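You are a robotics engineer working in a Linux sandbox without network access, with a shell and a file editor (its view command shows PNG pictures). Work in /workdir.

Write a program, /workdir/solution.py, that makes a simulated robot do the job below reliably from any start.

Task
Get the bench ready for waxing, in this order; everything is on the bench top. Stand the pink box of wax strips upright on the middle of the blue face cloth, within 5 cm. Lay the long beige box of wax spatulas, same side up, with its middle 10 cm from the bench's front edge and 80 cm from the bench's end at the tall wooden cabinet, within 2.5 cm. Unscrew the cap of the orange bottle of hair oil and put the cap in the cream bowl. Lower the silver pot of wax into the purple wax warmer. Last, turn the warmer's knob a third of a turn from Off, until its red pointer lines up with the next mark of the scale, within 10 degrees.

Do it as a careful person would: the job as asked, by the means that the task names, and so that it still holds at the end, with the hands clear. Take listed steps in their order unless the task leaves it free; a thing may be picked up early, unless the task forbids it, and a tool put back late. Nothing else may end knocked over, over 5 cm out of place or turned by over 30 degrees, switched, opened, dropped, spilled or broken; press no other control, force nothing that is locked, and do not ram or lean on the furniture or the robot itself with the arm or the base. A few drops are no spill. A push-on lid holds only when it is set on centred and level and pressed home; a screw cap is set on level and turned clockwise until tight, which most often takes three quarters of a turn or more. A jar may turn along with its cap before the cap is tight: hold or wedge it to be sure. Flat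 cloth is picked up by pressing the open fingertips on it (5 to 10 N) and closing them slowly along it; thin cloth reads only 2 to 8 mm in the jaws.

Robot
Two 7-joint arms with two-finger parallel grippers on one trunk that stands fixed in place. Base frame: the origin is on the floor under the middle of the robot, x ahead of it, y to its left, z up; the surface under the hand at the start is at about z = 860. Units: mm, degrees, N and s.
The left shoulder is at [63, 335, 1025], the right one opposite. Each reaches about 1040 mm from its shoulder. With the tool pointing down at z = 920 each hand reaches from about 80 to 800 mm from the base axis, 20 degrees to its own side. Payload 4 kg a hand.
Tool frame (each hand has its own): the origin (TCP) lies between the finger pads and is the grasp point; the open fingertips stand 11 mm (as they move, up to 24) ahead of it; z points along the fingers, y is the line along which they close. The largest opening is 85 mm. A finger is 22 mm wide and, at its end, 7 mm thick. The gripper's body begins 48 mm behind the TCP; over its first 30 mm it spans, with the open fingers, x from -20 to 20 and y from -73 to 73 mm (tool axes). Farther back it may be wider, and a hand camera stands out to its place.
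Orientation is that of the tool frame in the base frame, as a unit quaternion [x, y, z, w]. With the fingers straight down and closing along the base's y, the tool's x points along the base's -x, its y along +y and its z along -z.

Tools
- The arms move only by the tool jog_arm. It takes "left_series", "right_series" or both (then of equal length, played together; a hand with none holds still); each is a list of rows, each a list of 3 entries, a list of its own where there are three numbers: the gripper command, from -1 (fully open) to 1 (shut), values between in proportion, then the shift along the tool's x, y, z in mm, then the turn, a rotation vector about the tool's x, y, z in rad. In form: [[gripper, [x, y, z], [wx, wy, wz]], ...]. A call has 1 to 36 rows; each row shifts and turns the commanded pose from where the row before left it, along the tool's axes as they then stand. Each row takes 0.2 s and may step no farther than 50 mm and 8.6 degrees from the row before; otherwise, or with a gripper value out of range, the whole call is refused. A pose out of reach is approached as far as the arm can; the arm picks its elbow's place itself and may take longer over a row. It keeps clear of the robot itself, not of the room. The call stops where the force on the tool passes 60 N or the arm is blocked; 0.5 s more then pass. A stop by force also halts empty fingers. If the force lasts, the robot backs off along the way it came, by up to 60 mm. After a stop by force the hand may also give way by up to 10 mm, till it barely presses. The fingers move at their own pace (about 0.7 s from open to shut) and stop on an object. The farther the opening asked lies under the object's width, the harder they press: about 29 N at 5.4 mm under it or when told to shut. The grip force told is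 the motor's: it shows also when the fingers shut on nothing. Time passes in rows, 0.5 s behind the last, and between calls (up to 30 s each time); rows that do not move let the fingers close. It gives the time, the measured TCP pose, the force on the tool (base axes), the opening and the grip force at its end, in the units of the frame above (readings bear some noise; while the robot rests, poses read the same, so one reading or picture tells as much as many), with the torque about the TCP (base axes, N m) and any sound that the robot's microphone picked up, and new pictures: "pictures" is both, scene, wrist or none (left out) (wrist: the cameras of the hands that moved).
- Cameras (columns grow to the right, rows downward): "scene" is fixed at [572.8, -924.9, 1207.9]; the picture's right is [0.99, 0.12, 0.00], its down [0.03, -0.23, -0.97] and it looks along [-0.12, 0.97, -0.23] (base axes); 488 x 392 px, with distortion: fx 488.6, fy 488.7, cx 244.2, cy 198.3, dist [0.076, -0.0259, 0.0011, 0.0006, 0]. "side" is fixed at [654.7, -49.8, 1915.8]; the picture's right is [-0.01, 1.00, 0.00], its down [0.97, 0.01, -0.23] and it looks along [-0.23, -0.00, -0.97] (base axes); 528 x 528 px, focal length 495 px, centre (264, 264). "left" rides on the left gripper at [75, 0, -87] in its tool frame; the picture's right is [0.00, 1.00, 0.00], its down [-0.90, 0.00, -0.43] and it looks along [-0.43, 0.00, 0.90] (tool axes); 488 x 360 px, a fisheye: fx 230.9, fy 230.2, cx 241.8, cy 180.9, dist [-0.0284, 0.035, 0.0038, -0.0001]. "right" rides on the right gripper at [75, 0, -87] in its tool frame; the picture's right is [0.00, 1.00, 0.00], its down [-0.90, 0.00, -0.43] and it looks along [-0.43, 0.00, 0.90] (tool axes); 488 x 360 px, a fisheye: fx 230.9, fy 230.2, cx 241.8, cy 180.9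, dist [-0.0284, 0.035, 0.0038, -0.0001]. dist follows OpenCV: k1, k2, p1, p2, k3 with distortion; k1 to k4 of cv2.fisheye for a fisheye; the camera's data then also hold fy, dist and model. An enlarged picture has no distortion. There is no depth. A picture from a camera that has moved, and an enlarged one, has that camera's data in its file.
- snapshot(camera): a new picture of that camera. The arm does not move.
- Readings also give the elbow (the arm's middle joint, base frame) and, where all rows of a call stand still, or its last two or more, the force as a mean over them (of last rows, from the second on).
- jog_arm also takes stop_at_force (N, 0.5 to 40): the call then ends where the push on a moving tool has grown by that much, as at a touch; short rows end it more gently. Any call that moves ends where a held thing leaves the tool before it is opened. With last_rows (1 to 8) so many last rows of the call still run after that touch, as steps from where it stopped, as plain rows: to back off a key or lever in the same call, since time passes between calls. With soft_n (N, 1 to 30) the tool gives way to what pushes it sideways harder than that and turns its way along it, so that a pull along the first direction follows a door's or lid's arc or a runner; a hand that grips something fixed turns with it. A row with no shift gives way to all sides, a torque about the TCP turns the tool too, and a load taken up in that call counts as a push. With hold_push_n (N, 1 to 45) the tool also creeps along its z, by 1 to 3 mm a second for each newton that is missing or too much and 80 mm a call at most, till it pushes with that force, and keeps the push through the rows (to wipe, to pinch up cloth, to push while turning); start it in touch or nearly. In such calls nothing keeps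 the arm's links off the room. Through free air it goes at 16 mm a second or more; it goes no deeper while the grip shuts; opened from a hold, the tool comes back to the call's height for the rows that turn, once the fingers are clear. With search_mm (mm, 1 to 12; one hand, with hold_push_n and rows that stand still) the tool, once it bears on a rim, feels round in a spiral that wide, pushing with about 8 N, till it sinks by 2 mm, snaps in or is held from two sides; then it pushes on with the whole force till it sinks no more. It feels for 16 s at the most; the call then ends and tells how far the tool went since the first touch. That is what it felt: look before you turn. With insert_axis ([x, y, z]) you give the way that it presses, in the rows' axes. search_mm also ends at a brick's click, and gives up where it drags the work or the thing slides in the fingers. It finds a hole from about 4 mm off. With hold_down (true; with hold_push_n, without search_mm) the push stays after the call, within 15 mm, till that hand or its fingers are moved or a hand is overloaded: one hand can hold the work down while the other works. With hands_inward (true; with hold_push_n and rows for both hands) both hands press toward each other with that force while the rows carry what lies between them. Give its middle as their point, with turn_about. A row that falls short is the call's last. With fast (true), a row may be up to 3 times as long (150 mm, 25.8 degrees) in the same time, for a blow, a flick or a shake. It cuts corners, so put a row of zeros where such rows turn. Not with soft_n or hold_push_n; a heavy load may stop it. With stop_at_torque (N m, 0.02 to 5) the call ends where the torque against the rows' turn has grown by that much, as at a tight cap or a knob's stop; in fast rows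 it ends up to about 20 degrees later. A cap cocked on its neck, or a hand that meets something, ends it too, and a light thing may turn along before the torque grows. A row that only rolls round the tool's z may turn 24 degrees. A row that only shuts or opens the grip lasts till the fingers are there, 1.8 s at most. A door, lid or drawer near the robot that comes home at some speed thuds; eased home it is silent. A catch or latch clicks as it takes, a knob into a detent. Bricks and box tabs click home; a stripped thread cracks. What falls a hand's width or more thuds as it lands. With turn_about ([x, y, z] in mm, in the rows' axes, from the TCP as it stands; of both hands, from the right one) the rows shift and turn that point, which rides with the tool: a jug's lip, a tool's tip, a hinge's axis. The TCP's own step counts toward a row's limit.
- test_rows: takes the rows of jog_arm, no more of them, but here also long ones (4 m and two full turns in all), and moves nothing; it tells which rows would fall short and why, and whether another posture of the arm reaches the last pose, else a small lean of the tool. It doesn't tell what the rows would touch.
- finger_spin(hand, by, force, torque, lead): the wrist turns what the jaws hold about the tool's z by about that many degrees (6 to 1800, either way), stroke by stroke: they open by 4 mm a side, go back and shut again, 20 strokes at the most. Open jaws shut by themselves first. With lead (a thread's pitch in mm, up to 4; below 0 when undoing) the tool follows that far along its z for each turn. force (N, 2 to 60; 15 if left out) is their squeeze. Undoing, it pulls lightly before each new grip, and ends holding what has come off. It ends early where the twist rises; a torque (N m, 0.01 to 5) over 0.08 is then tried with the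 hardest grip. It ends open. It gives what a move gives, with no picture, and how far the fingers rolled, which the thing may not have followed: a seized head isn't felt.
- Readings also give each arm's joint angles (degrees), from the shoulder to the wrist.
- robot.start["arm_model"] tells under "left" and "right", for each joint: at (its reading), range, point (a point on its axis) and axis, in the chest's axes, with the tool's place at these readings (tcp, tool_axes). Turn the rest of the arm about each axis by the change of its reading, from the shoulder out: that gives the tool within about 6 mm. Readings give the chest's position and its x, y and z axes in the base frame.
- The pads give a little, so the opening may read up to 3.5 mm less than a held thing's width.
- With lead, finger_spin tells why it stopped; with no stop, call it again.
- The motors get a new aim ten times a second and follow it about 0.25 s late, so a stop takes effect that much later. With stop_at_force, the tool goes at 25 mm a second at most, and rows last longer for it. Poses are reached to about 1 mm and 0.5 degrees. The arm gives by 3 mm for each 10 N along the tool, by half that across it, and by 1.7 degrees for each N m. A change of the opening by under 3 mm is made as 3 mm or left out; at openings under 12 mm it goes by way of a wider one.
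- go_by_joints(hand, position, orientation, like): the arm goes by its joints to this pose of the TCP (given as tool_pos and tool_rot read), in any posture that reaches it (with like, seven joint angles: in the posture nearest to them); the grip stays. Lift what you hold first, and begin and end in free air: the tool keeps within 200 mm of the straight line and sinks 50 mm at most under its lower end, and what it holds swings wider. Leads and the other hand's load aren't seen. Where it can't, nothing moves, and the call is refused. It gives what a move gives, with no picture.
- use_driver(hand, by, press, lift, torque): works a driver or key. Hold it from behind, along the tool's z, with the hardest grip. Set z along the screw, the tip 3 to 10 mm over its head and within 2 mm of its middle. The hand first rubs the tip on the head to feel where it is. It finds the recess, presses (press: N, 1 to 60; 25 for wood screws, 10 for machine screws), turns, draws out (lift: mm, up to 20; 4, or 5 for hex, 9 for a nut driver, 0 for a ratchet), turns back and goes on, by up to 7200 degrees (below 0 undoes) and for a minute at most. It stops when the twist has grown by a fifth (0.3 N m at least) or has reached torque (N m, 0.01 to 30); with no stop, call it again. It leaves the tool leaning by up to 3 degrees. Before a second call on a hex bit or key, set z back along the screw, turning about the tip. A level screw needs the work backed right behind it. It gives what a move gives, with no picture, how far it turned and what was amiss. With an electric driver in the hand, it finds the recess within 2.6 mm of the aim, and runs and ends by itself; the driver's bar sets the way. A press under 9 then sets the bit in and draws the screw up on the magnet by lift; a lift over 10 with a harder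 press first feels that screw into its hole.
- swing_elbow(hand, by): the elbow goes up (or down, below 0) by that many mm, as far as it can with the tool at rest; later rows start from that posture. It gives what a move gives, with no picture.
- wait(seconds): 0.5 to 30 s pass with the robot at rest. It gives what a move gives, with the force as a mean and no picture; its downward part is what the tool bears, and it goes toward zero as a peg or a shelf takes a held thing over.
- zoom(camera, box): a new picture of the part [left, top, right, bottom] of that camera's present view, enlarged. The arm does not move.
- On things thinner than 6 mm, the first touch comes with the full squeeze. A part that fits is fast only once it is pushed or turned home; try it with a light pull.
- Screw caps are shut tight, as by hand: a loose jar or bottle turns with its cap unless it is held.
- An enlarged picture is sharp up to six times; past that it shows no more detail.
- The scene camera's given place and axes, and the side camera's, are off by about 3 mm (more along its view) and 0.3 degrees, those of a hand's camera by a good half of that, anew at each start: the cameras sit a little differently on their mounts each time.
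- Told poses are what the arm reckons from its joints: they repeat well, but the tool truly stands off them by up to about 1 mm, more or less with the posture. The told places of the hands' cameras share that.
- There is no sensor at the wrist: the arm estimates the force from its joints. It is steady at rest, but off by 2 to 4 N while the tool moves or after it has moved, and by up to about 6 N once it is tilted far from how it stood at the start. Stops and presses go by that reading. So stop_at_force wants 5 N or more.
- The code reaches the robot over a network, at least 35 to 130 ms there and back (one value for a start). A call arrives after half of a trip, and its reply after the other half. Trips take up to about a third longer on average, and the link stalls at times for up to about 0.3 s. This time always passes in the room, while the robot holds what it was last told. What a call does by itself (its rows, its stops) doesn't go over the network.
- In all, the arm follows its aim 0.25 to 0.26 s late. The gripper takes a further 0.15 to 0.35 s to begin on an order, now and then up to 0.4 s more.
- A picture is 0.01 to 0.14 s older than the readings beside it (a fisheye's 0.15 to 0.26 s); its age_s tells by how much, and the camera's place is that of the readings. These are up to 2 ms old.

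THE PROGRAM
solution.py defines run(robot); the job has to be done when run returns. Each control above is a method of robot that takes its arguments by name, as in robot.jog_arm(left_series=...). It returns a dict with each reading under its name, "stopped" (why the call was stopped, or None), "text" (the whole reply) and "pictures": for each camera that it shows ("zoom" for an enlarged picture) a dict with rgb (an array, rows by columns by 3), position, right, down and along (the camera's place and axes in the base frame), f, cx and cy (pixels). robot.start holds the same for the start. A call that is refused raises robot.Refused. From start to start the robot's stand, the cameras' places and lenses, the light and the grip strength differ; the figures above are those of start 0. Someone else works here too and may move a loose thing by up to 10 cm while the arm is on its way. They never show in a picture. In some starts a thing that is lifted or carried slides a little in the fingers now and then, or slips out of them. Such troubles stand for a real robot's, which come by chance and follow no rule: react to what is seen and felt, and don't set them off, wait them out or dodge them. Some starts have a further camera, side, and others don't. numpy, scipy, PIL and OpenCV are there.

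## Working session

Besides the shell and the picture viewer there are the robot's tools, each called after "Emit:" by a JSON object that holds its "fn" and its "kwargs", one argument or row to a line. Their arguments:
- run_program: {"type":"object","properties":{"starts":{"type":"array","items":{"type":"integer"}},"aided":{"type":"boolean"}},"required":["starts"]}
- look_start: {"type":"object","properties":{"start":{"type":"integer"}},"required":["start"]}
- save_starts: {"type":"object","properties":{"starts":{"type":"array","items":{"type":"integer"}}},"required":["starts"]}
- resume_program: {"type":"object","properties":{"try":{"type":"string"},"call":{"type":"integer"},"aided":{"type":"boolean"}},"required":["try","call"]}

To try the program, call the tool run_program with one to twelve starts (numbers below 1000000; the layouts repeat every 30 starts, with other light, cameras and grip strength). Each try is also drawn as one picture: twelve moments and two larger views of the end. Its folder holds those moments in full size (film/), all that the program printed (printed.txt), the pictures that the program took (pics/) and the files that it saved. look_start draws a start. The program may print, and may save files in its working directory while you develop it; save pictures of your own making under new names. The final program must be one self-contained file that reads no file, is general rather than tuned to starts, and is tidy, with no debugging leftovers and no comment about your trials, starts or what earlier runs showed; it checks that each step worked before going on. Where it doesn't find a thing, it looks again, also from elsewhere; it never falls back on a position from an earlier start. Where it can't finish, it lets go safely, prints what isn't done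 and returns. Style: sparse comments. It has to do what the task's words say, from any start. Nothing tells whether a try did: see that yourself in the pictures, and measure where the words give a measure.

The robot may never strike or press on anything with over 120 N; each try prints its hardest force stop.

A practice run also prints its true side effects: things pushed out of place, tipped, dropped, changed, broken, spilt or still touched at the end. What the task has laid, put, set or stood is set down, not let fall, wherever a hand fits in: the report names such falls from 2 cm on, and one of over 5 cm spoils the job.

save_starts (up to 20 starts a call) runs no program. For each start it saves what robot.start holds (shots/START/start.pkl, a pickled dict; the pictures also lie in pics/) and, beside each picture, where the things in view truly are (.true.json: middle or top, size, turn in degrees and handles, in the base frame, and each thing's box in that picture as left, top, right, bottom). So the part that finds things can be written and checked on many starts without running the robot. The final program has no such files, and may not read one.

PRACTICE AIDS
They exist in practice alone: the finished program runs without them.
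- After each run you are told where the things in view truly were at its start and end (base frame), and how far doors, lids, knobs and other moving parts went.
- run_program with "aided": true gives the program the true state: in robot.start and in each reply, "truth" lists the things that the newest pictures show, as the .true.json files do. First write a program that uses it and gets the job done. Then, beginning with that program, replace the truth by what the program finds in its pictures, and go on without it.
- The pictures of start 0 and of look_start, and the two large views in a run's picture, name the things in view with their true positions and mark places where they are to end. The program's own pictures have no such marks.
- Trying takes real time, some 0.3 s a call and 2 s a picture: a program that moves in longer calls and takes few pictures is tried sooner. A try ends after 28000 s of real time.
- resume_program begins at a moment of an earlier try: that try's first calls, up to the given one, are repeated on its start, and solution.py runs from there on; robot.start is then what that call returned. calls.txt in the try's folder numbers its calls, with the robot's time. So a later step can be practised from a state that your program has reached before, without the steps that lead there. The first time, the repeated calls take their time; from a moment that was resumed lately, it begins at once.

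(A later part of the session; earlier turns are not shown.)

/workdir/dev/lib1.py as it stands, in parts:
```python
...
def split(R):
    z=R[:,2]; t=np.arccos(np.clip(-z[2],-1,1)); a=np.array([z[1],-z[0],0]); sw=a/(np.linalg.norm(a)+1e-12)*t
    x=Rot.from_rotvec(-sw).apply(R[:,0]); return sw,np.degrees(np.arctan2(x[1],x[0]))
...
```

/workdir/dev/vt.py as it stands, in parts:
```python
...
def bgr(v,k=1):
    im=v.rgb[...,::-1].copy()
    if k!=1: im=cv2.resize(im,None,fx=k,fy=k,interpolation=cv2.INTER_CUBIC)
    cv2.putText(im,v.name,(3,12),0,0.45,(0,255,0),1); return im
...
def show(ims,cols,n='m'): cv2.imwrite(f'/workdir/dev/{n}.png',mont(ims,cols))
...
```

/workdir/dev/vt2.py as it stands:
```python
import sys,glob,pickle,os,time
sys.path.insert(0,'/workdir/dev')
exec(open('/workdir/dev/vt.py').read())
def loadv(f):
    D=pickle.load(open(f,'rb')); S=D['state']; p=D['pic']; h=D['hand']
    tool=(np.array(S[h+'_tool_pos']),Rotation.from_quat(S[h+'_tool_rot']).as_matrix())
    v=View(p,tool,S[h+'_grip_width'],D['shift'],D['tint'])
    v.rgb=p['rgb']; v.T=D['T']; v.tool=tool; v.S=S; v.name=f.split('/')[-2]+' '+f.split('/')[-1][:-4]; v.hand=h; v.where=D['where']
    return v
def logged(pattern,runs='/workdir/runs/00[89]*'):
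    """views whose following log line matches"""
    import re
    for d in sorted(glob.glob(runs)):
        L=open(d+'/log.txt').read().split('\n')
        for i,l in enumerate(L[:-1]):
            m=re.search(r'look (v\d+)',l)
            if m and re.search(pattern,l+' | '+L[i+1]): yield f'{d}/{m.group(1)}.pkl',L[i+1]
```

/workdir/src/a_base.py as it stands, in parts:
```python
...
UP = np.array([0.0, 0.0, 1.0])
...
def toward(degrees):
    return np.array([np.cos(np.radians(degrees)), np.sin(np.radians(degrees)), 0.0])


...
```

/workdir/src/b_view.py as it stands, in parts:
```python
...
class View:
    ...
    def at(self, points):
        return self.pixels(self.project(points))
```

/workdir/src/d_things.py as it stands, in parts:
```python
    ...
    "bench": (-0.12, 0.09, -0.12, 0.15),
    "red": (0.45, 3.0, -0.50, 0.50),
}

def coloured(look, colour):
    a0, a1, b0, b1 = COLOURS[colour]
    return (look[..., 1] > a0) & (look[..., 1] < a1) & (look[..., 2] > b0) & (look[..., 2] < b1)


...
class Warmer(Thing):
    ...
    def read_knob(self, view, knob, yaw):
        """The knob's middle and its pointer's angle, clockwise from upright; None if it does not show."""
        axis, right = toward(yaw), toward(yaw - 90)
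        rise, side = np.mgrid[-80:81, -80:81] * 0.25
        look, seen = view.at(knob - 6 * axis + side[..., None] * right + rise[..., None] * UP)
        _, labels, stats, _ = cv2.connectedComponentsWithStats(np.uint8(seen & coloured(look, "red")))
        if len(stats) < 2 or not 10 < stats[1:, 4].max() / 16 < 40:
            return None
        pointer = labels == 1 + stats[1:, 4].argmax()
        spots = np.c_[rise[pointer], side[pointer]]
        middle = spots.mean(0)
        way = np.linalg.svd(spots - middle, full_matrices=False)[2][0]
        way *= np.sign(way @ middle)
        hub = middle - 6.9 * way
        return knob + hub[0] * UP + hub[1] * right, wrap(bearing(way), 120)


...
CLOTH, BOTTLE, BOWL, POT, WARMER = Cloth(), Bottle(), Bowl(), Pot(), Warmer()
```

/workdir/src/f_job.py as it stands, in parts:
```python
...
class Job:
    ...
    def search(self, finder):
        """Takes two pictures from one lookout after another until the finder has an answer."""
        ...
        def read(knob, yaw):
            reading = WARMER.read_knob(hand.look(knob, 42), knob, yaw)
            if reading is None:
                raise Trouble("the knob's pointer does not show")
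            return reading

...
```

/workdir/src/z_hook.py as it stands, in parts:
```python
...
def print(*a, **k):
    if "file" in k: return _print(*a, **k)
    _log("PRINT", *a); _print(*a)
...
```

```bash
cd /workdir && sed -n 222,300p runs/010_start25/log.txt | cut -c1-220; cat > dev/t15.py <<'E'
exec(open('/workdir/dev/vt2.py').read())
ims=[]
for n in (50,51,52,55,56,59):
    v=loadv(f'/workdir/runs/010_start25/v{n:03d}.pkl'); ims.append(cv2.resize(bgr(v),(400,400)))
show(ims,3)
E
python3 dev/t15.py
```

```text
289   look v047 r attempt<lower_pot
289     judge wax pot [854.1  61.9 976.9   0.    1.9   0.1] score 0.83 ERR [3.1 0.6] z 949.0 yaw -89.0 tilt 0
291 see_from<attempt<turn_knob r [ 817.4   50.3 1066.3] F [-0.2 -1.1  0.2] w 85.3 0.1 J [-129  -58 -113   51  -62   45   14]
291   look v048 r see_from<attempt<turn_knob
291     find wax warmer [852.2  59.5 962.    2.9   0.    0. ] score 0.72 ERR [ 2.2 -0.5] z 911.0 yaw -90.0 tilt 0
292 attempt<turn_knob r [ 817.8   50.  1129.7] F [ 1.1 -1.3 -0.4] w 85.3 0.1 J [-132  -56 -110   40  -59   54    7]
298 attempt<turn_knob r [ 665.4   50.1 1130.3] F [-0.2  0.6 -0.5] w 85.3 0.0 J [-116  -40 -125   59  -18   54  159]
300 attempt<turn_knob r [664.3  50.7 964.5] F [ 0.7 -0.9  0.9] w 85.3 0.0 J [-114  -48 -130   79  -23   30  160]
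300   look v049 r attempt<turn_knob
300     find wax warmer [848.8  59.7 962.    0.4   0.    0. ] score 0.64 ERR [-1.2 -0.3] z 911.0 yaw -90.0 tilt 0
303 attempt<turn_knob r [711.7  57.  902.8] F [0.3 0.3 1.1] w 42.1 0.1 J [-119  -58 -132   70  -25   30  156]
303   look v050 r read<attempt<turn_knob
303     read_knob (array([758.2,  59.4, 894.5]), np.float64(0.6018320319111723)) 0.0
306 attempt<turn_knob r [740.   59.5 903.6] F [ 1.3  0.3 -0.4] w 42.1 0.0 J [-123  -59 -133   64  -26   32  156]
307 roll_to<attempt<turn_knob r [739.3  63.4 902.9] F [1.2 1.4 0.5] w 42.1 0.0 J [-120  -72 -121   42  -13   57  151]
309 grip<attempt<turn_knob r [739.1  62.8 903.1] F [ 0.3 -1.6  0.4] w 23.5 21.2 J [-120  -72 -121   42  -13   57  151]
312 roll_to<attempt<turn_knob r [739.3  57.8 903.4] F [ 0.8 -3.5  1.8] w 23.5 21.3 J [-133  -51 -151   76  -34   15  168]
313 grip<attempt<turn_knob r [739.3  58.  902.5] F [0.7 0.  0.3] w 38.3 0.2 J [-133  -51 -151   76  -34   16  168]
313   look v051 r read<attempt<turn_knob
313     read_knob (array([758.2,  60.6, 894.1]), np.float64(40.0395511747781)) 40.7
315 roll_to<attempt<turn_knob r [740.1  64.4 903. ] F [1.1 0.4 1. ] w 38.3 0.1 J [-121  -72 -122   41  -12   57  150]
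317 grip<attempt<turn_knob r [740.   64.3 903.1] F [1.  0.5 1.1] w 23.5 21.0 J [-121  -72 -122   41  -12   57  150]
320 roll_to<attempt<turn_knob r [740.   59.2 903.7] F [ 0.5 -1.   4.5] w 23.5 21.6 J [-132  -52 -150   75  -32   16  166]
321 grip<attempt<turn_knob r [739.6  58.1 902.5] F [ 0.5 -0.7  1.1] w 38.3 0.0 J [-133  -52 -150   75  -32   16  166]
321   look v052 r read<attempt<turn_knob
321     read_knob None 79.8
321 PRINT Trying again: the knob's pointer does not show
322 let_go<turn_knob r [699.3  47.1 945.8] F [ 0.8 -0.9 -0.3] w 38.3 0.0 J [-128  -44 -148   82  -31   17  165]
324 let_go<turn_knob r [ 699.5   46.9 1130.2] F [1.1 0.3 1.1] w 85.3 0.1 J [-126  -37 -137   62  -24   45  157]
329 see_from<attempt<turn_knob r [ 815.3   50.1 1130.1] F [0.7 0.7 0.8] w 85.3 0.1 J [-132  -55 -112   41  -57   54    7]
331 see_from<attempt<turn_knob r [ 814.4   51.9 1067. ] F [ 1.8 -0.4  0.7] w 85.3 0.2 J [-129  -57 -116   51  -59   44   13]
331   look v053 r see_from<attempt<turn_knob
331     find wax warmer [852.5  61.8 962.    0.    0.    0. ] score 0.70 ERR [ 2.5 -0.2] z 911.0 yaw -90.0 tilt 0
333 attempt<turn_knob r [ 814.1   52.4 1129.2] F [ 1.9 -0.8  1.1] w 85.3 0.0 J [-132  -55 -113   41  -56   53    7]
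338 attempt<turn_knob r [ 665.3   61.8 1130.1] F [0.8 0.1 0.1] w 85.3 0.0 J [-116  -42 -127   55  -15   57  152]
341 attempt<turn_knob r [664.7  60.8 964.9] F [ 0.4 -0.5  0.2] w 85.3 0.1 J [-114  -49 -131   75  -17   33  150]
341   look v054 r attempt<turn_knob
341     find wax warmer [849.4  62.3 962.    0.5   0.    0. ] score 0.63 ERR [-0.6  0.3] z 911.0 yaw -90.0 tilt 0
343 attempt<turn_knob r [712.   60.4 903.2] F [ 0.  -1.3 -0.6] w 42.4 0.1 J [-121  -56 -136   70  -19   29  153]
343   look v055 r read<attempt<turn_knob
343     read_knob (array([758.5,  61.1, 893.8]), np.float64(80.46277226735492)) 79.8
345 attempt<turn_knob r [739.7  60.7 903.5] F [0.4 0.  0.8] w 42.4 0.0 J [-124  -58 -137   65  -20   30  153]
347 roll_to<attempt<turn_knob r [740.3  65.  902.1] F [ 0.6 -0.4  0.1] w 42.4 0.0 J [-121  -71 -125   42   -8   56  148]
349 grip<attempt<turn_knob r [740.3  65.1 902.2] F [ 0.6 -1.   0. ] w 23.5 21.0 J [-121  -71 -125   42   -8   56  148]
352 roll_to<attempt<turn_knob r [740.1  59.4 902.7] F [1.9 2.5 0.6] w 24.0 21.5 J [-134  -51 -153   75  -28   16  162] heard: click
353 grip<attempt<turn_knob r [739.5  58.8 902.3] F [-0.5 -1.5  0.1] w 38.3 0.1 J [-133  -51 -152   75  -28   16  162]
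353   look v056 r read<attempt<turn_knob
353     read_knob None 119.5
353 PRINT Trying again: the knob's pointer does not show
355 let_go<turn_knob r [699.4  47.  945.8] F [ 1.5 -0.6 -0.5] w 38.3 0.1 J [-129  -44 -149   82  -26   16  161]
357 let_go<turn_knob r [ 700.1   47.7 1129.9] F [ 0.2 -0.9  1. ] w 85.3 0.1 J [-127  -36 -140   62  -20   45  155]
362 see_from<attempt<turn_knob r [ 816.    53.3 1129.9] F [ 0.8 -0.1  1.4] w 85.3 0.1 J [-133  -55 -114   40  -55   53    6]
363 see_from<attempt<turn_knob r [ 814.8   53.4 1066.2] F [0.2 0.  1.8] w 85.3 0.1 J [-130  -56 -118   51  -57   43   13]
363   look v057 r see_from<attempt<turn_knob
363     find wax warmer [851.8  62.7 962.    0.5   0.    0. ] score 0.71 ERR [1.8 0.7] z 911.0 yaw -90.0 tilt 0
365 attempt<turn_knob r [ 815.    53.3 1130.9] F [ 1.3 -0.9  0.7] w 85.3 0.1 J [-133  -54 -115   41  -54   53    6]
370 attempt<turn_knob r [ 665.4   61.6 1129.2] F [ 0.8 -1.8  0.5] w 85.3 0.0 J [-117  -41 -131   55  -11   57  151]
372 attempt<turn_knob r [664.   61.6 964.2] F [ 1.1  0.4 -0.2] w 85.3 0.1 J [-114  -49 -132   75  -15   33  149]
372   look v058 r attempt<turn_knob
372     find wax warmer [855.3  62.  962.    0.3   0.    0. ] score 0.62 ERR [ 5.3 -0. ] z 911.0 yaw -90.0 tilt 0
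374 attempt<turn_knob r [712.   61.4 904.2] F [ 1.  -0.6  1.1] w 41.6 0.1 J [-121  -56 -137   70  -17   28  150]
374   look v059 r read<attempt<turn_knob
374     read_knob (array([757.9,  61.9, 894.3]), np.float64(119.67023322124419)) 119.5
376 attempt<turn_knob r [739.1  62.2 902.6] F [0.2 0.3 0.8] w 41.6 0.1 J [-125  -58 -138   64  -17   31  151]
377 roll_to<attempt<turn_knob r [739.   61.6 904.5] F [-0.1 -0.2 -0.2] w 41.6 0.1 J [-124  -58 -138   65  -17   30  151]
378 attempt<turn_knob r [705.   60.8 903. ] F [ 1.3 -0.3  0.2] w 41.6 0.0 J [-120  -56 -136   71  -17   28  150]
378   look v060 r read<attempt<turn_knob
378     read_knob (array([757.8,  62.7, 894.3]), np.float64(119.34976474390137)) 119.5
381 lookout<park<turn_knob r [ 706.1   60.4 1129.2] F [ 0.9 -0.5  0.6] w 85.3 0.2 J [-124  -45 -134   46  -14   60  153]
386 lookout<park<turn_knob r [ 298.6 -299.1 1198.3] F [ 0.   1.2 -0.5] w 85.3 0.1 J [-51 -38 -14 107 -28  83  34]
386   look v061 l review
386   look v062 r review
386     find box of wax strips [ 411.5  448.  1010.    92.     0.     0. ] score 0.77 ERR [ 1.5 -1. ] z 940.0 yaw -90.0 tilt 0
386     find box of wax spatulas [ 372.  -211.6  910.    89.7    0.     0. ] score 0.60 ERR [-0.  -1.6] z 885.0 yaw -90.0 tilt 0
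389 lookout<review r [ 300.  -300.  1199.8] F [-0.5  0.8 -0.3] w 85.3 0.1 J [-51 -38 -15 107 -28  83  34]
389 PRINT The bench is ready.
```

View /workdir/dev/m.png

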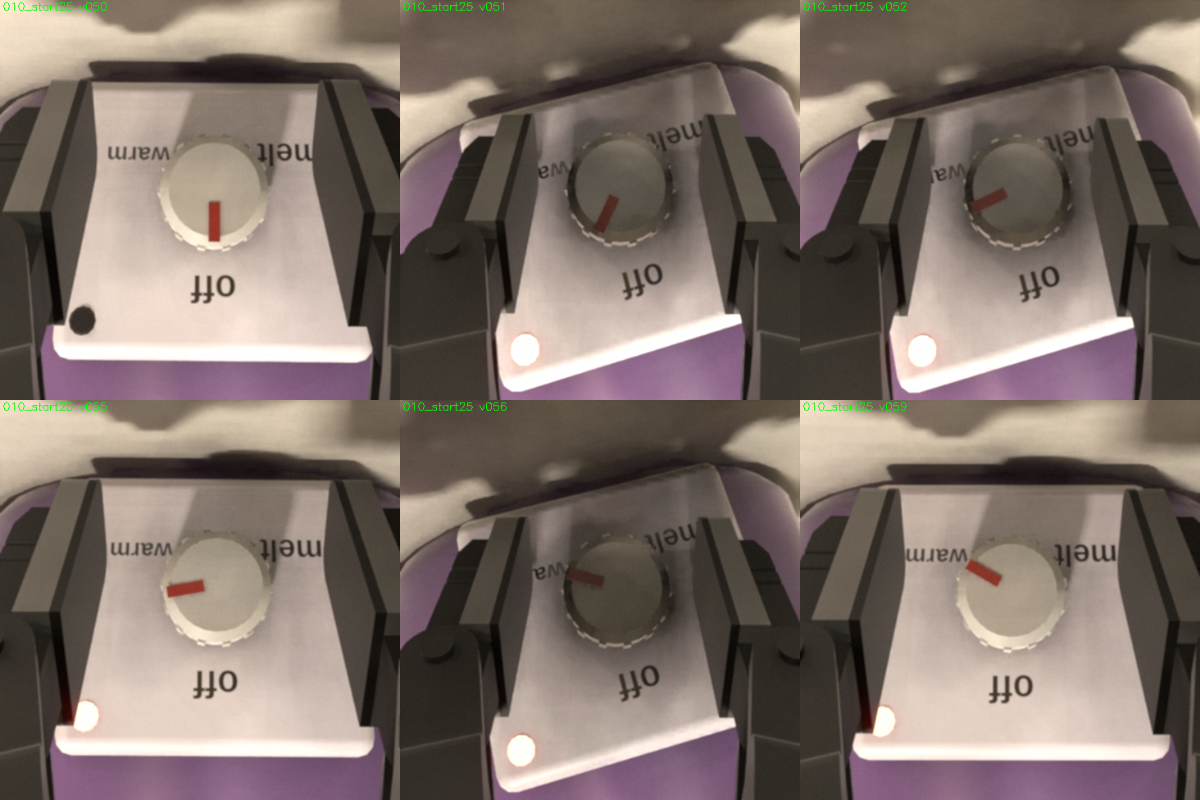

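```bash
cd /workdir && python3 - <<'E'
import re
p='src/d_things.py'; s=open(p).read()
old=s[s.index("        _, labels, stats, _ = cv2.connectedComponentsWithStats(np.uint8(seen & coloured(look, \"red\")))"):s.index("        pointer = labels == 1 + stats")]
new='''        dial = seen & (np.hypot(rise, side) < 18)
        if dial.mean() < 0.3:
            return None
        red = (look[..., 1] - np.median(look[dial, 1])) * dial
        peak = np.percentile(red[dial], 99.5)
        _, labels, stats, _ = cv2.connectedComponentsWithStats(np.uint8(red > peak / 2))
        if peak < 0.15 or not 10 < stats[1:, 4].max() / 16 < 40:
            return None
'''
s=s.replace(old,new).replace('''    "red": (0.45, 3.0, -0.50, 0.50),\n''','')
open(p,'w').write(s)
E
cat > dev/t16.py <<'E'
exec(open('/workdir/dev/vt2.py').read())
import re
for d in sorted(glob.glob('/workdir/runs/00[89]*')+glob.glob('/workdir/runs/010*')):
    L=open(d+'/log.txt').read().split('\n'); out=[]; knob=None; yaw=0
    for i,l in enumerate(L[:-1]):
        m=re.search(r'look (v\d+) r read',l)
        if not m: continue
        v=loadv(f'{d}/{m.group(1)}.pkl')
        if 'wax warmer' not in v.T: continue
        t=v.T['wax warmer']; c=np.array(t.get('centre') or t['top'],float)
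        knob=np.array([c[0]-94+3,c[1],895.])+np.random.uniform(-3,3,3)
        mm=re.search(r'array\(\[([^\]]*)\]',L[i+1])
        if mm: knob=np.array([float(x) for x in mm.group(1).split(',')])+np.r_[0,np.random.uniform(-2,2,2)]
        r=WARMER.read_knob(v,knob,0.0); tr=float(L[i+1].split()[-1])
        axis, right = toward(0), toward(-90); rise, side = np.mgrid[-80:81, -80:81] * 0.25
        look, seen = v.at(knob - 6 * axis + side[..., None] * right + rise[..., None] * UP); dial=seen&(np.hypot(rise,side)<18)
        pk=np.percentile(look[dial,1],99.5)-np.median(look[dial,1])
        out.append('None' if r is None else f'{r[1]-tr:+.1f}(p{pk:.2f},d{dial.mean():.2f})')
    print(d[-11:],*out)
E
python3 dev/t16.py
```

```text
/008_start5 -0.2(p0.89,d0.63) -0.6(p0.50,d0.62) -0.5(p0.48,d0.62) -1.0(p0.50,d0.62) +0.1(p0.82,d0.63)
/008_start8 +0.2(p0.92,d0.63) -0.4(p0.55,d0.62) +0.5(p0.53,d0.62) +0.4(p0.54,d0.62) +0.2(p0.86,d0.63)
/008_start9
009_start10
009_start11
009_start12 +0.0(p0.93,d0.63) +1.1(p0.52,d0.62) +0.0(p0.52,d0.61) +0.4(p0.55,d0.62) -0.0(p0.88,d0.63)
009_start13 +2.2(p0.90,d0.63) +1.0(p0.66,d0.62) +0.6(p0.61,d0.62) +0.8(p0.64,d0.62) +0.7(p0.84,d0.63)
009_start14 +0.8(p0.92,d0.63) +0.4(p0.51,d0.61) +0.8(p0.53,d0.61) +0.2(p0.53,d0.62) +0.1(p0.89,d0.63)
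009_start15
009_start16 +0.0(p0.90,d0.63) +0.0(p0.61,d0.62) +0.1(p0.58,d0.62) -0.3(p0.59,d0.62) -0.4(p0.86,d0.63)
009_start17
009_start18 -0.2(p0.92,d0.63) +0.1(p0.49,d0.62) -0.5(p0.50,d0.62) -0.8(p0.52,d0.61) -0.4(p0.87,d0.63)
009_start19 -0.2(p0.91,d0.63) -0.1(p0.54,d0.62) +0.6(p0.53,d0.62) -0.5(p0.54,d0.62) -0.7(p0.87,d0.63)
010_start10 +0.0(p0.89,d0.63) -0.2(p0.59,d0.61) +0.3(p0.59,d0.61) +0.1(p0.56,d0.61) -0.2(p0.87,d0.63)
010_start11 +0.0(p0.90,d0.63) -0.3(p0.64,d0.62) +0.4(p0.58,d0.62) +0.1(p0.56,d0.61) -0.3(p0.87,d0.63)
010_start15 +0.0(p0.88,d0.63) +0.1(p0.63,d0.62) +0.0(p0.65,d0.62) +0.4(p0.67,d0.61) +0.2(p0.89,d0.63)
010_start20
010_start21
010_start22
010_start23
010_start24
010_start25 +0.2(p0.86,d0.63) -0.4(p0.46,d0.62) +0.5(p0.43,d0.59) +0.2(p0.81,d0.63) +0.7(p0.33,d0.62) -0.2(p0.77,d0.63) -0.1(p0.80,d0.63)
```

```bash
cd /workdir && n=$(grep -n "hold_bottle" runs/010_start20/log.txt | head -1 | cut -d: -f1); sed -n "$n,\$p" runs/010_start20/log.txt | cut -c1-260 | head -150
```

```text
95 see_from<hold_bottle<unscrew r [ 373.5 -253.3 1130.8] F [-0.6  0.1 -1.9] w 85.2 0.1 J [-98  -9 -97  88  -9  90  91]
100 see_from<hold_bottle<unscrew r [ 533.2 -341.6 1169. ] F [-1.7  0.  -0.7] w 85.2 0.1 J [-152  -38  -98   53  -42  114  -58]
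100   look v014 r see_from<hold_bottle<unscrew
100     find bottle [ 530.1 -267.2 1025.     0.     0.     0. ] score 0.63 ERR [0.1 2.8] z 940.0 yaw -90.0 tilt 0
106 hold_bottle<unscrew<attempt l [ 530.5 -176.5 1129.8] F [-1.1 -0.8  0.2] w 85.2 0.2 J [   9   38  -37   69  -30   49 -109]
109 hold_bottle<unscrew<attempt l [ 530.3 -177.   985.6] F [-0.8 -1.4  0.3] w 85.2 0.0 J [  5  49 -42  83 -33  31 -93]
109   look v015 l hold_bottle<unscrew<attempt
109   look v016 r hold_bottle<unscrew<attempt
109     find bottle [ 529.4 -269.5 1025.     0.     0.     0. ] score 0.66 ERR [-0.6  0.5] z 940.0 yaw -90.0 tilt 0
113 hold_bottle<unscrew<attempt l [ 529.4 -228.7  950.9] F [-0.7 -1.9  1. ] w 85.2 0.1 J [ 12  54 -40  78 -33  28 -94]
113   look v017 l hold_bottle<unscrew<attempt
113   look v018 r hold_bottle<unscrew<attempt
113     find bottle [ 529.3 -269.3 1025.     0.     0.     0. ] score 0.63 ERR [-0.7  0.7] z 940.0 yaw -90.0 tilt 0
116 hold_bottle<unscrew<attempt l [ 528.8 -270.   921.8] F [-1.6 -1.7 -0.8] w 85.2 0.1 J [ 18  58 -38  74 -33  25 -94]
116   look v019 l hold_bottle<unscrew<attempt
116   look v020 r hold_bottle<unscrew<attempt
116     judge bottle [ 529.1 -266.6 1025.     0.     0.     0. ] score 0.55 ERR [-0.9  3.4] z 940.0 yaw -90.0 tilt 0
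118 hold_bottle<unscrew<attempt l [ 529.2 -266.3  922.8] F [-0.6 -0.3  0.6] w 85.2 0.0 J [ 18  58 -38  74 -33  25 -94]
119 grip<hold_bottle<unscrew l [ 529.4 -266.4  922.2] F [-0.5 -0.6  1.4] w 35.3 38.6 J [ 17  58 -38  74 -33  25 -94]
121 unscrew<attempt<open_bottle r [ 528.5 -266.7 1082.1] F [ 0.6 -1.5  1. ] w 50.5 0.0 J [-136  -42  -94   71  -43  101  -61]
121   look v021 r unscrew<attempt<open_bottle
121     judge bottle [ 531.1 -269.6 1025.     0.     0.     0. ] score 0.44 ERR [1.1 0.4] z 940.0 yaw -90.0 tilt 0
124 unscrew<attempt<open_bottle r [ 531.9 -269.2 1033. ] F [ 0.6 -0.1 -0.9] w 50.5 0.0 J [-135  -45  -95   77  -45   96  -58]
126 grip<unscrew<attempt r [ 531.8 -269.2 1033.5] F [ 0.  -0.1  0. ] w 28.8 39.0 J [-135  -45  -95   77  -45   96  -58]
153    TRUTH hair oil bottle cap [531.0, -270.0, 1015.0] -> [531.0, -270.0, 1024.0] -30.0 0
153 unscrew<attempt<open_bottle r [ 531.3 -270.  1043.7] F [-0.6 -0.4  0.2] w 28.8 38.6 J [-147  -29 -132   76  -21   84  163] fingers rolled: -420.0 strokes: 3 stopped: it has come off its thread and is still held
155    TRUTH hair oil bottle cap [531.0, -270.0, 1024.0] -> [530.0, -270.0, 1036.0] -30.0 0
160    TRUTH hair oil bottle cap [530.0, -270.0, 1036.0] -> [530.0, -270.0, 1018.0] -30.0 0
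160 INJECTED
160 unscrew<attempt<open_bottle r [ 531.2 -269.8 1055.6] F [ 0.3  0.  -2.1] w 0.0 26.0 J [-147  -29 -132   75  -21   86  163]
160 PRINT Trying again: it slipped out of the fingers
161 let_go<open_bottle r [ 531.2 -270.1 1115.3] F [ 0.4 -1.3 -1.6] w 0.0 26.3 J [-149  -28 -131   65  -21   96  162]
163 let_go<open_bottle r [ 532.  -270.9 1130.1] F [-0.9  0.2 -0.5] w 85.2 0.1 J [-149  -28 -130   62  -21   99  161]
168 lookout<park<open_bottle r [ 300.2 -299.9 1199.5] F [ 1.5 -1.9 -0.8] w 85.2 0.0 J [-136   33 -169  107   23   78  -33]
177 park<open_bottle r [ 300.6 -299.5 1199.7] F [ 1.  -0.7 -0.8] w 85.2 0.1 J [  9 -32  -3 107   5  73 -12]
179 grip<let_go<open_bottle l [ 529.5 -266.4  922.2] F [-1.3 -2.2  0.6] w 49.3 0.0 J [ 17  58 -38  74 -33  25 -94]
180 let_go<open_bottle l [ 529.5 -217.2  956.5] F [ 1.1 -1.   0. ] w 49.3 0.0 J [ 11  53 -40  80 -34  28 -93]
182 let_go<open_bottle l [ 529.1 -217.1 1130. ] F [ 0.  -1.6  0.5] w 85.2 0.2 J [  16   39  -32   64  -30   49 -112]
187 lookout<park<open_bottle l [ 300.3  300.5 1198.9] F [-0.2  0.3  0.2] w 85.2 0.2 J [ -1 -32  -5 107  -1  73  -4]
191 see_bowl<attempt<open_bottle r [ 504.3 -396.9 1129.9] F [-0.7  0.1 -0.1] w 85.2 0.1 J [ -6  18   5  69  -2  93 -92]
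192 see_bowl<attempt<open_bottle r [ 502.8 -397.2 1065. ] F [-1.2  0.6  1.1] w 85.2 0.1 J [ -6  19   5  80  -2  81 -92]
192   look v022 r see_bowl<attempt<open_bottle
192     find bowl [ 503.  -399.5  906.     0.     0.     0. ] score 0.74 ERR [3.  0.5] z 883.0 yaw -90.0 tilt 0
192     loose_cap None 
195 let_go<search<attempt r [ 502.5 -397.6 1125.2] F [-0.7 -0.9 -0.6] w 85.2 0.1 J [ -5  18   5  70  -2  92 -92]
196 let_go<search<attempt r [ 503.4 -397.4 1129.7] F [-0.7  0.6  0.2] w 85.2 0.2 J [ -5  19   5  68  -2  93 -92]
200 lookout<park<search r [ 299.6 -300.9 1200.3] F [-0.1 -1.9 -0.2] w 85.2 0.0 J [  8 -32  -4 107   5  74 -12]
201 let_go<search<attempt l [ 300.8  300.4 1198.8] F [-0.6 -0.1  0. ] w 85.2 0.1 J [ -2 -32  -6 107  -1  73  -4]
202 lookout<park<search l [ 300.4  299.4 1200.3] F [-0.2  0.  -0.1] w 85.2 0.1 J [ -2 -32  -6 107  -1  73  -4]
203 lookout<search<attempt r [ 299.8 -299.  1200.2] F [-0.2 -2.1  0.3] w 85.2 0.0 J [  8 -32  -3 107   4  73 -12]
203   look v023 r search<attempt<open_bottle
204 lookout<search<attempt r [ 300.  -200.1 1199. ] F [ 1.  -0.2  0.7] w 85.2 0.1 J [  2 -27 -25 103   3  74 -27]
204   look v024 r search<attempt<open_bottle
206 lookout<park<search r [ 299.9 -300.2 1200.6] F [1.5 0.2 1.1] w 85.2 0.0 J [  8 -32  -3 107   4  74 -11]
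206     loose_cap None 
207 lookout<search<attempt l [ 300.   300.1 1199.4] F [-0.3  0.   0.4] w 85.2 0.0 J [ -1 -32  -6 107  -1  73  -4]
207   look v025 l search<attempt<open_bottle
209 lookout<search<attempt l [ 300.3  200.3 1199.9] F [-0.6  0.5  0.4] w 85.2 0.1 J [ -8 -30 -27 103  -3  74 -20]
209   look v026 l search<attempt<open_bottle
210 lookout<park<search l [ 300.   299.2 1200.6] F [ 0.4 -0.1 -0.4] w 85.2 0.0 J [ -1 -32  -6 107  -1  74  -4]
210     loose_cap None 
213 lookout<search<attempt r [ 450.4 -199.5 1201. ] F [ 0.3 -1.  -1.1] w 85.2 0.1 J [  4  -7 -21  93  12  65 -28]
213   look v027 r search<attempt<open_bottle
214 lookout<search<attempt r [ 449.3  -99.8 1200.3] F [-0.5 -1.5  1.2] w 85.2 0.0 J [ 13   2 -34  85  25  71 -50]
214   look v028 r search<attempt<open_bottle
217 lookout<park<search r [ 299.5 -300.7 1199.4] F [ 0.4 -1.2 -0.5] w 85.2 0.2 J [ 12 -32  -2 107   6  74 -14]
217     loose_cap None 
220 lookout<search<attempt l [ 430.2  151.6 1198.7] F [ 0.6 -0.2  0.6] w 85.2 0.1 J [-10  -6 -43  91  14  67 -36]
220   look v029 l search<attempt<open_bottle
221 lookout<search<attempt l [ 429.5   49.  1200.2] F [ 0.6 -0.3  0.7] w 85.2 0.1 J [  7  10 -56  80  37  80 -64]
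221   look v030 l search<attempt<open_bottle
224 lookout<park<search l [ 301.5  300.5 1199.5] F [-0.8 -0.3  0.7] w 85.2 0.1 J [  3 -32  -4 107   1  73  -7]
224     loose_cap None 
227 lookout<search<attempt r [ 380.2 -520.1 1200.2] F [-0.4 -0.4  1.4] w 85.2 0.1 J [ 28 -22  50  96   5  69  24]
227   look v031 r search<attempt<open_bottle
228 lookout<search<attempt r [ 380.4 -419.6 1200.2] F [ 0.3 -2.1  0. ] w 85.2 0.1 J [ 20 -24  26 102   7  67   6]
228   look v032 r search<attempt<open_bottle
230 lookout<park<search r [ 300.  -299.7 1200.2] F [-0.1 -2.4 -1. ] w 85.2 0.0 J [ 14 -32  -2 107   8  74 -16]
230     loose_cap None 
232 lookout<search<attempt r [ 330.1 -120.7 1199.4] F [-0.6 -0.7  0.9] w 85.2 0.1 J [  4 -15 -40  95  13  73 -47]
232   look v033 r search<attempt<open_bottle
234 lookout<search<attempt r [ 328.9  -19.5 1200.9] F [-0.5 -2.6 -0.1] w 85.2 0.0 J [ 16   7 -62  83  37  87 -77]
234   look v034 r search<attempt<open_bottle
236 lookout<park<search r [ 299.9 -300.8 1199. ] F [ 1.  -0.3  0.4] w 85.2 0.2 J [ 17 -32  -1 107   9  74 -17]
236     loose_cap None 
239 lookout<search<attempt r [ 520.8 -379.7 1199.3] F [-1.1 -0.5  0.7] w 85.2 0.0 J [18 -3 26 90 -4 61  9]
239   look v035 r search<attempt<open_bottle
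240 lookout<search<attempt r [ 520.1 -279.7 1200.7] F [ 0.4 -2.3  1.1] w 85.2 0.1 J [ 25  -2  15  89   7  62 -12]
240   look v036 r search<attempt<open_bottle
242 lookout<park<search r [ 299.7 -301.1 1200.8] F [ 1.1 -1.5 -0.8] w 85.2 0.1 J [ 26 -32   2 107  14  76 -25]
242     loose_cap None 
247 see_from<hold_bottle<unscrew r [ 531.2 -339.4 1167.7] F [-2.1  0.4 -0.2] w 85.2 0.1 J [  9  24  19  55  -8 103 -83]
247   look v037 r see_from<hold_bottle<unscrew
247     find bottle [ 531.7 -267.1 1025.     0.     0.     0. ] score 0.60 ERR [1.7 2.9] z 940.0 yaw -90.0 tilt 0
253 hold_bottle<unscrew<attempt l [ 532.  -176.8 1127.2] F [-1.3 -1.7  0.2] w 85.2 0.0 J [  13   36  -28   69  -37   51 -105]
254 hold_bottle<unscrew<attempt l [ 531.2 -176.7  985.6] F [-0.1  0.   1.3] w 85.2 0.0 J [  9  46 -34  83 -44  34 -86]
254   look v038 l hold_bottle<unscrew<attempt
254   look v039 r hold_bottle<unscrew<attempt
254     find bottle [ 529.1 -270.4 1025.     0.     0.     0. ] score 0.62 ERR [-0.9 -0.4] z 940.0 yaw -90.0 tilt 0
258 hold_bottle<unscrew<attempt l [ 528.5 -229.7  949.8] F [-1.1 -0.1 -0.9] w 85.2 0.0 J [ 16  52 -33  78 -44  30 -86]
258   look v040 l hold_bottle<unscrew<attempt
258   look v041 r hold_bottle<unscrew<attempt
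258     find bottle [ 529.8 -269.3 1025.     0.     0.     0. ] score 0.58 ERR [-0.2  0.7] z 940.0 yaw -90.0 tilt 0
262 hold_bottle<unscrew<attempt l [ 529.  -269.   922.8] F [-1.1 -0.5 -0.8] w 85.2 0.1 J [ 21  56 -32  73 -41  28 -89]
262   look v042 l hold_bottle<unscrew<attempt
262   look v043 r hold_bottle<unscrew<attempt
262     judge bottle [ 529.7 -269.2 1025.     0.     0.     0. ] score 0.48 ERR [-0.3  0.8] z 940.0 yaw -90.0 tilt 0
263 hold_bottle<unscrew<attempt l [ 529.7 -269.1  921.7] F [-0.8 -0.7 -0.9] w 85.2 0.1 J [ 20  56 -33  74 -42  26 -88]
266 grip<hold_bottle<unscrew l [ 529.7 -269.   922. ] F [-1.3 -0.8 -0.8] w 35.3 37.3 J [ 20  56 -33  74 -42  26 -88]
267 unscrew<attempt<open_bottle r [ 529.5 -268.8 1082.7] F [-1.2 -0.5  0. ] w 50.5 0.1 J [ 18  22  17  72  -6  86 -92]
267   look v044 r unscrew<attempt<open_bottle
267     judge bottle [ 531.2 -266.5 1025.     0.     0.     0. ] score 0.36 ERR [0.2 3.5] z 940.0 yaw -90.0 tilt 0
270 unscrew<attempt<open_bottle r [ 531.8 -267.  1032.5] F [-0.6 -0.1  1. ] w 50.5 0.1 J [ 18  24  17  79  -7  78 -91]
272 grip<unscrew<attempt r [ 531.8 -266.9 1032.7] F [-0.5 -0.2  1.6] w 28.8 38.8 J [ 18  24  17  79  -7  78 -91]
294    TRUTH hair oil bottle [531.0, -270.0, 940.0] -> [533.0, -262.0, 941.0] -76.0 12
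294    TRUTH hair oil bottle cap [531.0, -270.0, 1018.0] -> [534.0, -245.0, 1017.0] -69.0 13
294 unscrew<attempt<open_bottle r [ 528.8 -271.1 1033.7] F [-1.8 -1.6 -1.8] w 0.0 31.4 J [ -1  24 -14  79   6  78  47] fingers rolled: -191.0 strokes: 2 stopped: the grip shut on nothing
297 unscrew<attempt<open_bottle r [ 528.6 -271.2 1033.7] F [-1.5 -1.3 -1.7] w 0.0 31.3 J [ -1  24 -14  79   6  78  47] fingers rolled: 0.0 strokes: 0 stopped: the jaws are shut, and hold nothing
299 unscrew<attempt<open_bottle r [ 528.6 -271.2 1033.7] F [-1.6 -1.3 -1.8] w 0.0 31.4 J [ -1  24 -14  79   6  78  47] fingers rolled: 0.0 strokes: 0 stopped: the jaws are shut, and hold nothing
299 PRINT Trying again: the cap does not come off
300 let_go<open_bottle r [ 528.6 -270.9 1094. ] F [-0.8  0.1 -2.2] w 0.0 31.6 J [ -1  23 -14  69   6  89  48]
302 let_go<open_bottle r [ 528.9 -270.6 1129.7] F [-1.3 -0.1 -1.1] w 85.2 0.0 J [  0  23 -14  62   6  96  48]
305 lookout<park<open_bottle r [ 299.5 -301.1 1199.1] F [ 2.1 -2.5  0.2] w 85.2 0.0 J [ -9 -33  -7 107  -5  73   2]
306    TRUTH hair oil bottle cap [532.0, -246.0, 1017.0] -> [529.0, -245.0, 1017.0] -69.0 13
306 grip<let_go<open_bottle l [ 529.5 -269.1  921.6] F [-0.6 -0.6  0.4] w 48.7 0.1 J [ 20  56 -33  74 -42  26 -88]
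308    TRUTH hair oil bottle [530.0, -262.0, 941.0] -> [529.0, -223.0, 939.0] -78.0 24
308    TRUTH hair oil bottle cap [529.0, -245.0, 1017.0] -> [527.0, -192.0, 1010.0] -69.0 24
308 let_go<open_bottle l [ 529.  -219.9  956. ] F [-1.1 -0.4 -1.3] w 48.7 0.1 J [ 14  51 -34  80 -43  29 -87]
310    TRUTH hair oil bottle [529.0, -223.0, 939.0] -> [528.0, -185.0, 1099.0] -78.0 12
310    TRUTH hair oil bottle cap [527.0, -192.0, 1010.0] -> [528.0, -202.0, 1175.0] -70.0 13
310 let_go<open_bottle l [ 529.4 -220.2 1130.2] F [-2.4 -0.6 -1. ] w 85.2 0.1 J [  20   38  -24   65  -37   50 -108]
315    TRUTH hair oil bottle [528.0, -185.0, 1099.0] -> [443.0, 0.0, 878.0] 41.0 91
315    TRUTH hair oil bottle cap [528.0, -202.0, 1175.0] -> [417.0, 74.0, 877.0] 24.0 91
315 lookout<park<open_bottle l [ 300.1  300.4 1199.3] F [-1.7  1.2  0.5] w 85.2 0.1 J [  8 -32  -3 107   4  73 -11] heard: thud, thud
319 see_bowl<attempt<open_bottle r [ 502.8 -399.6 1130.4] F [-1.3  0.4 -0.1] w 85.2 0.1 J [-18  19 -14  68   4  93 -97]
320 see_bowl<attempt<open_bottle r [ 503.1 -399.3 1065. ] F [ 0.1 -0.1  1.1] w 85.2 0.2 J [-20  20 -16  79   5  82 -98]
320   look v045 r see_bowl<attempt<open_bottle
320     find bowl [ 502.9 -399.4  906.     0.     0.     0. ] score 0.74 ERR [2.9 0.6] z 883.0 yaw -90.0 tilt 0
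320     loose_cap None 
322 let_go<search<attempt r [ 502.7 -399.9 1125.1] F [-0.7  0.6 -2.5] w 85.2 0.0 J [-19  20 -15  69   5  92 -97]
323 let_go<search<attempt r [ 502.6 -400.  1130. ] F [-1.8 -0.2 -2.2] w 85.2 0.1 J [-19  20 -15  68   5  93 -97]
328 lookout<park<search r [ 299.8 -299.  1198.3] F [-0.4 -2.2  0.9] w 85.2 0.1 J [-11 -33  -8 107  -6  73   3]
328 let_go<search<attempt l [ 300.2  300.8 1199.6] F [-1.9  0.4  0.1] w 85.2 0.0 J [  8 -32  -3 107   4  74 -11]
330 lookout<park<search l [ 300.4  299.9 1199.6] F [-1.5 -0.2  0.3] w 85.2 0.0 J [  7 -32  -3 107   4  74 -11]
330 lookout<search<attempt r [ 300.3 -300.1 1199.9] F [ 0.8 -1.8 -0.6] w 85.2 0.1 J [-11 -33  -8 107  -6  74   3]
330   look v046 r search<attempt<open_bottle
332 lookout<search<attempt r [ 299.5 -199.8 1199.7] F [-1.3 -1.8 -0.5] w 85.2 0.1 J [-17 -32 -29 103  -9  74 -12]
332   look v047 r search<attempt<open_bottle
334 lookout<park<search r [ 300.4 -300.  1200.8] F [-0.2 -0.2  0.2] w 85.2 0.1 J [-11 -33  -8 107  -6  74   3]
334     loose_cap None 
```

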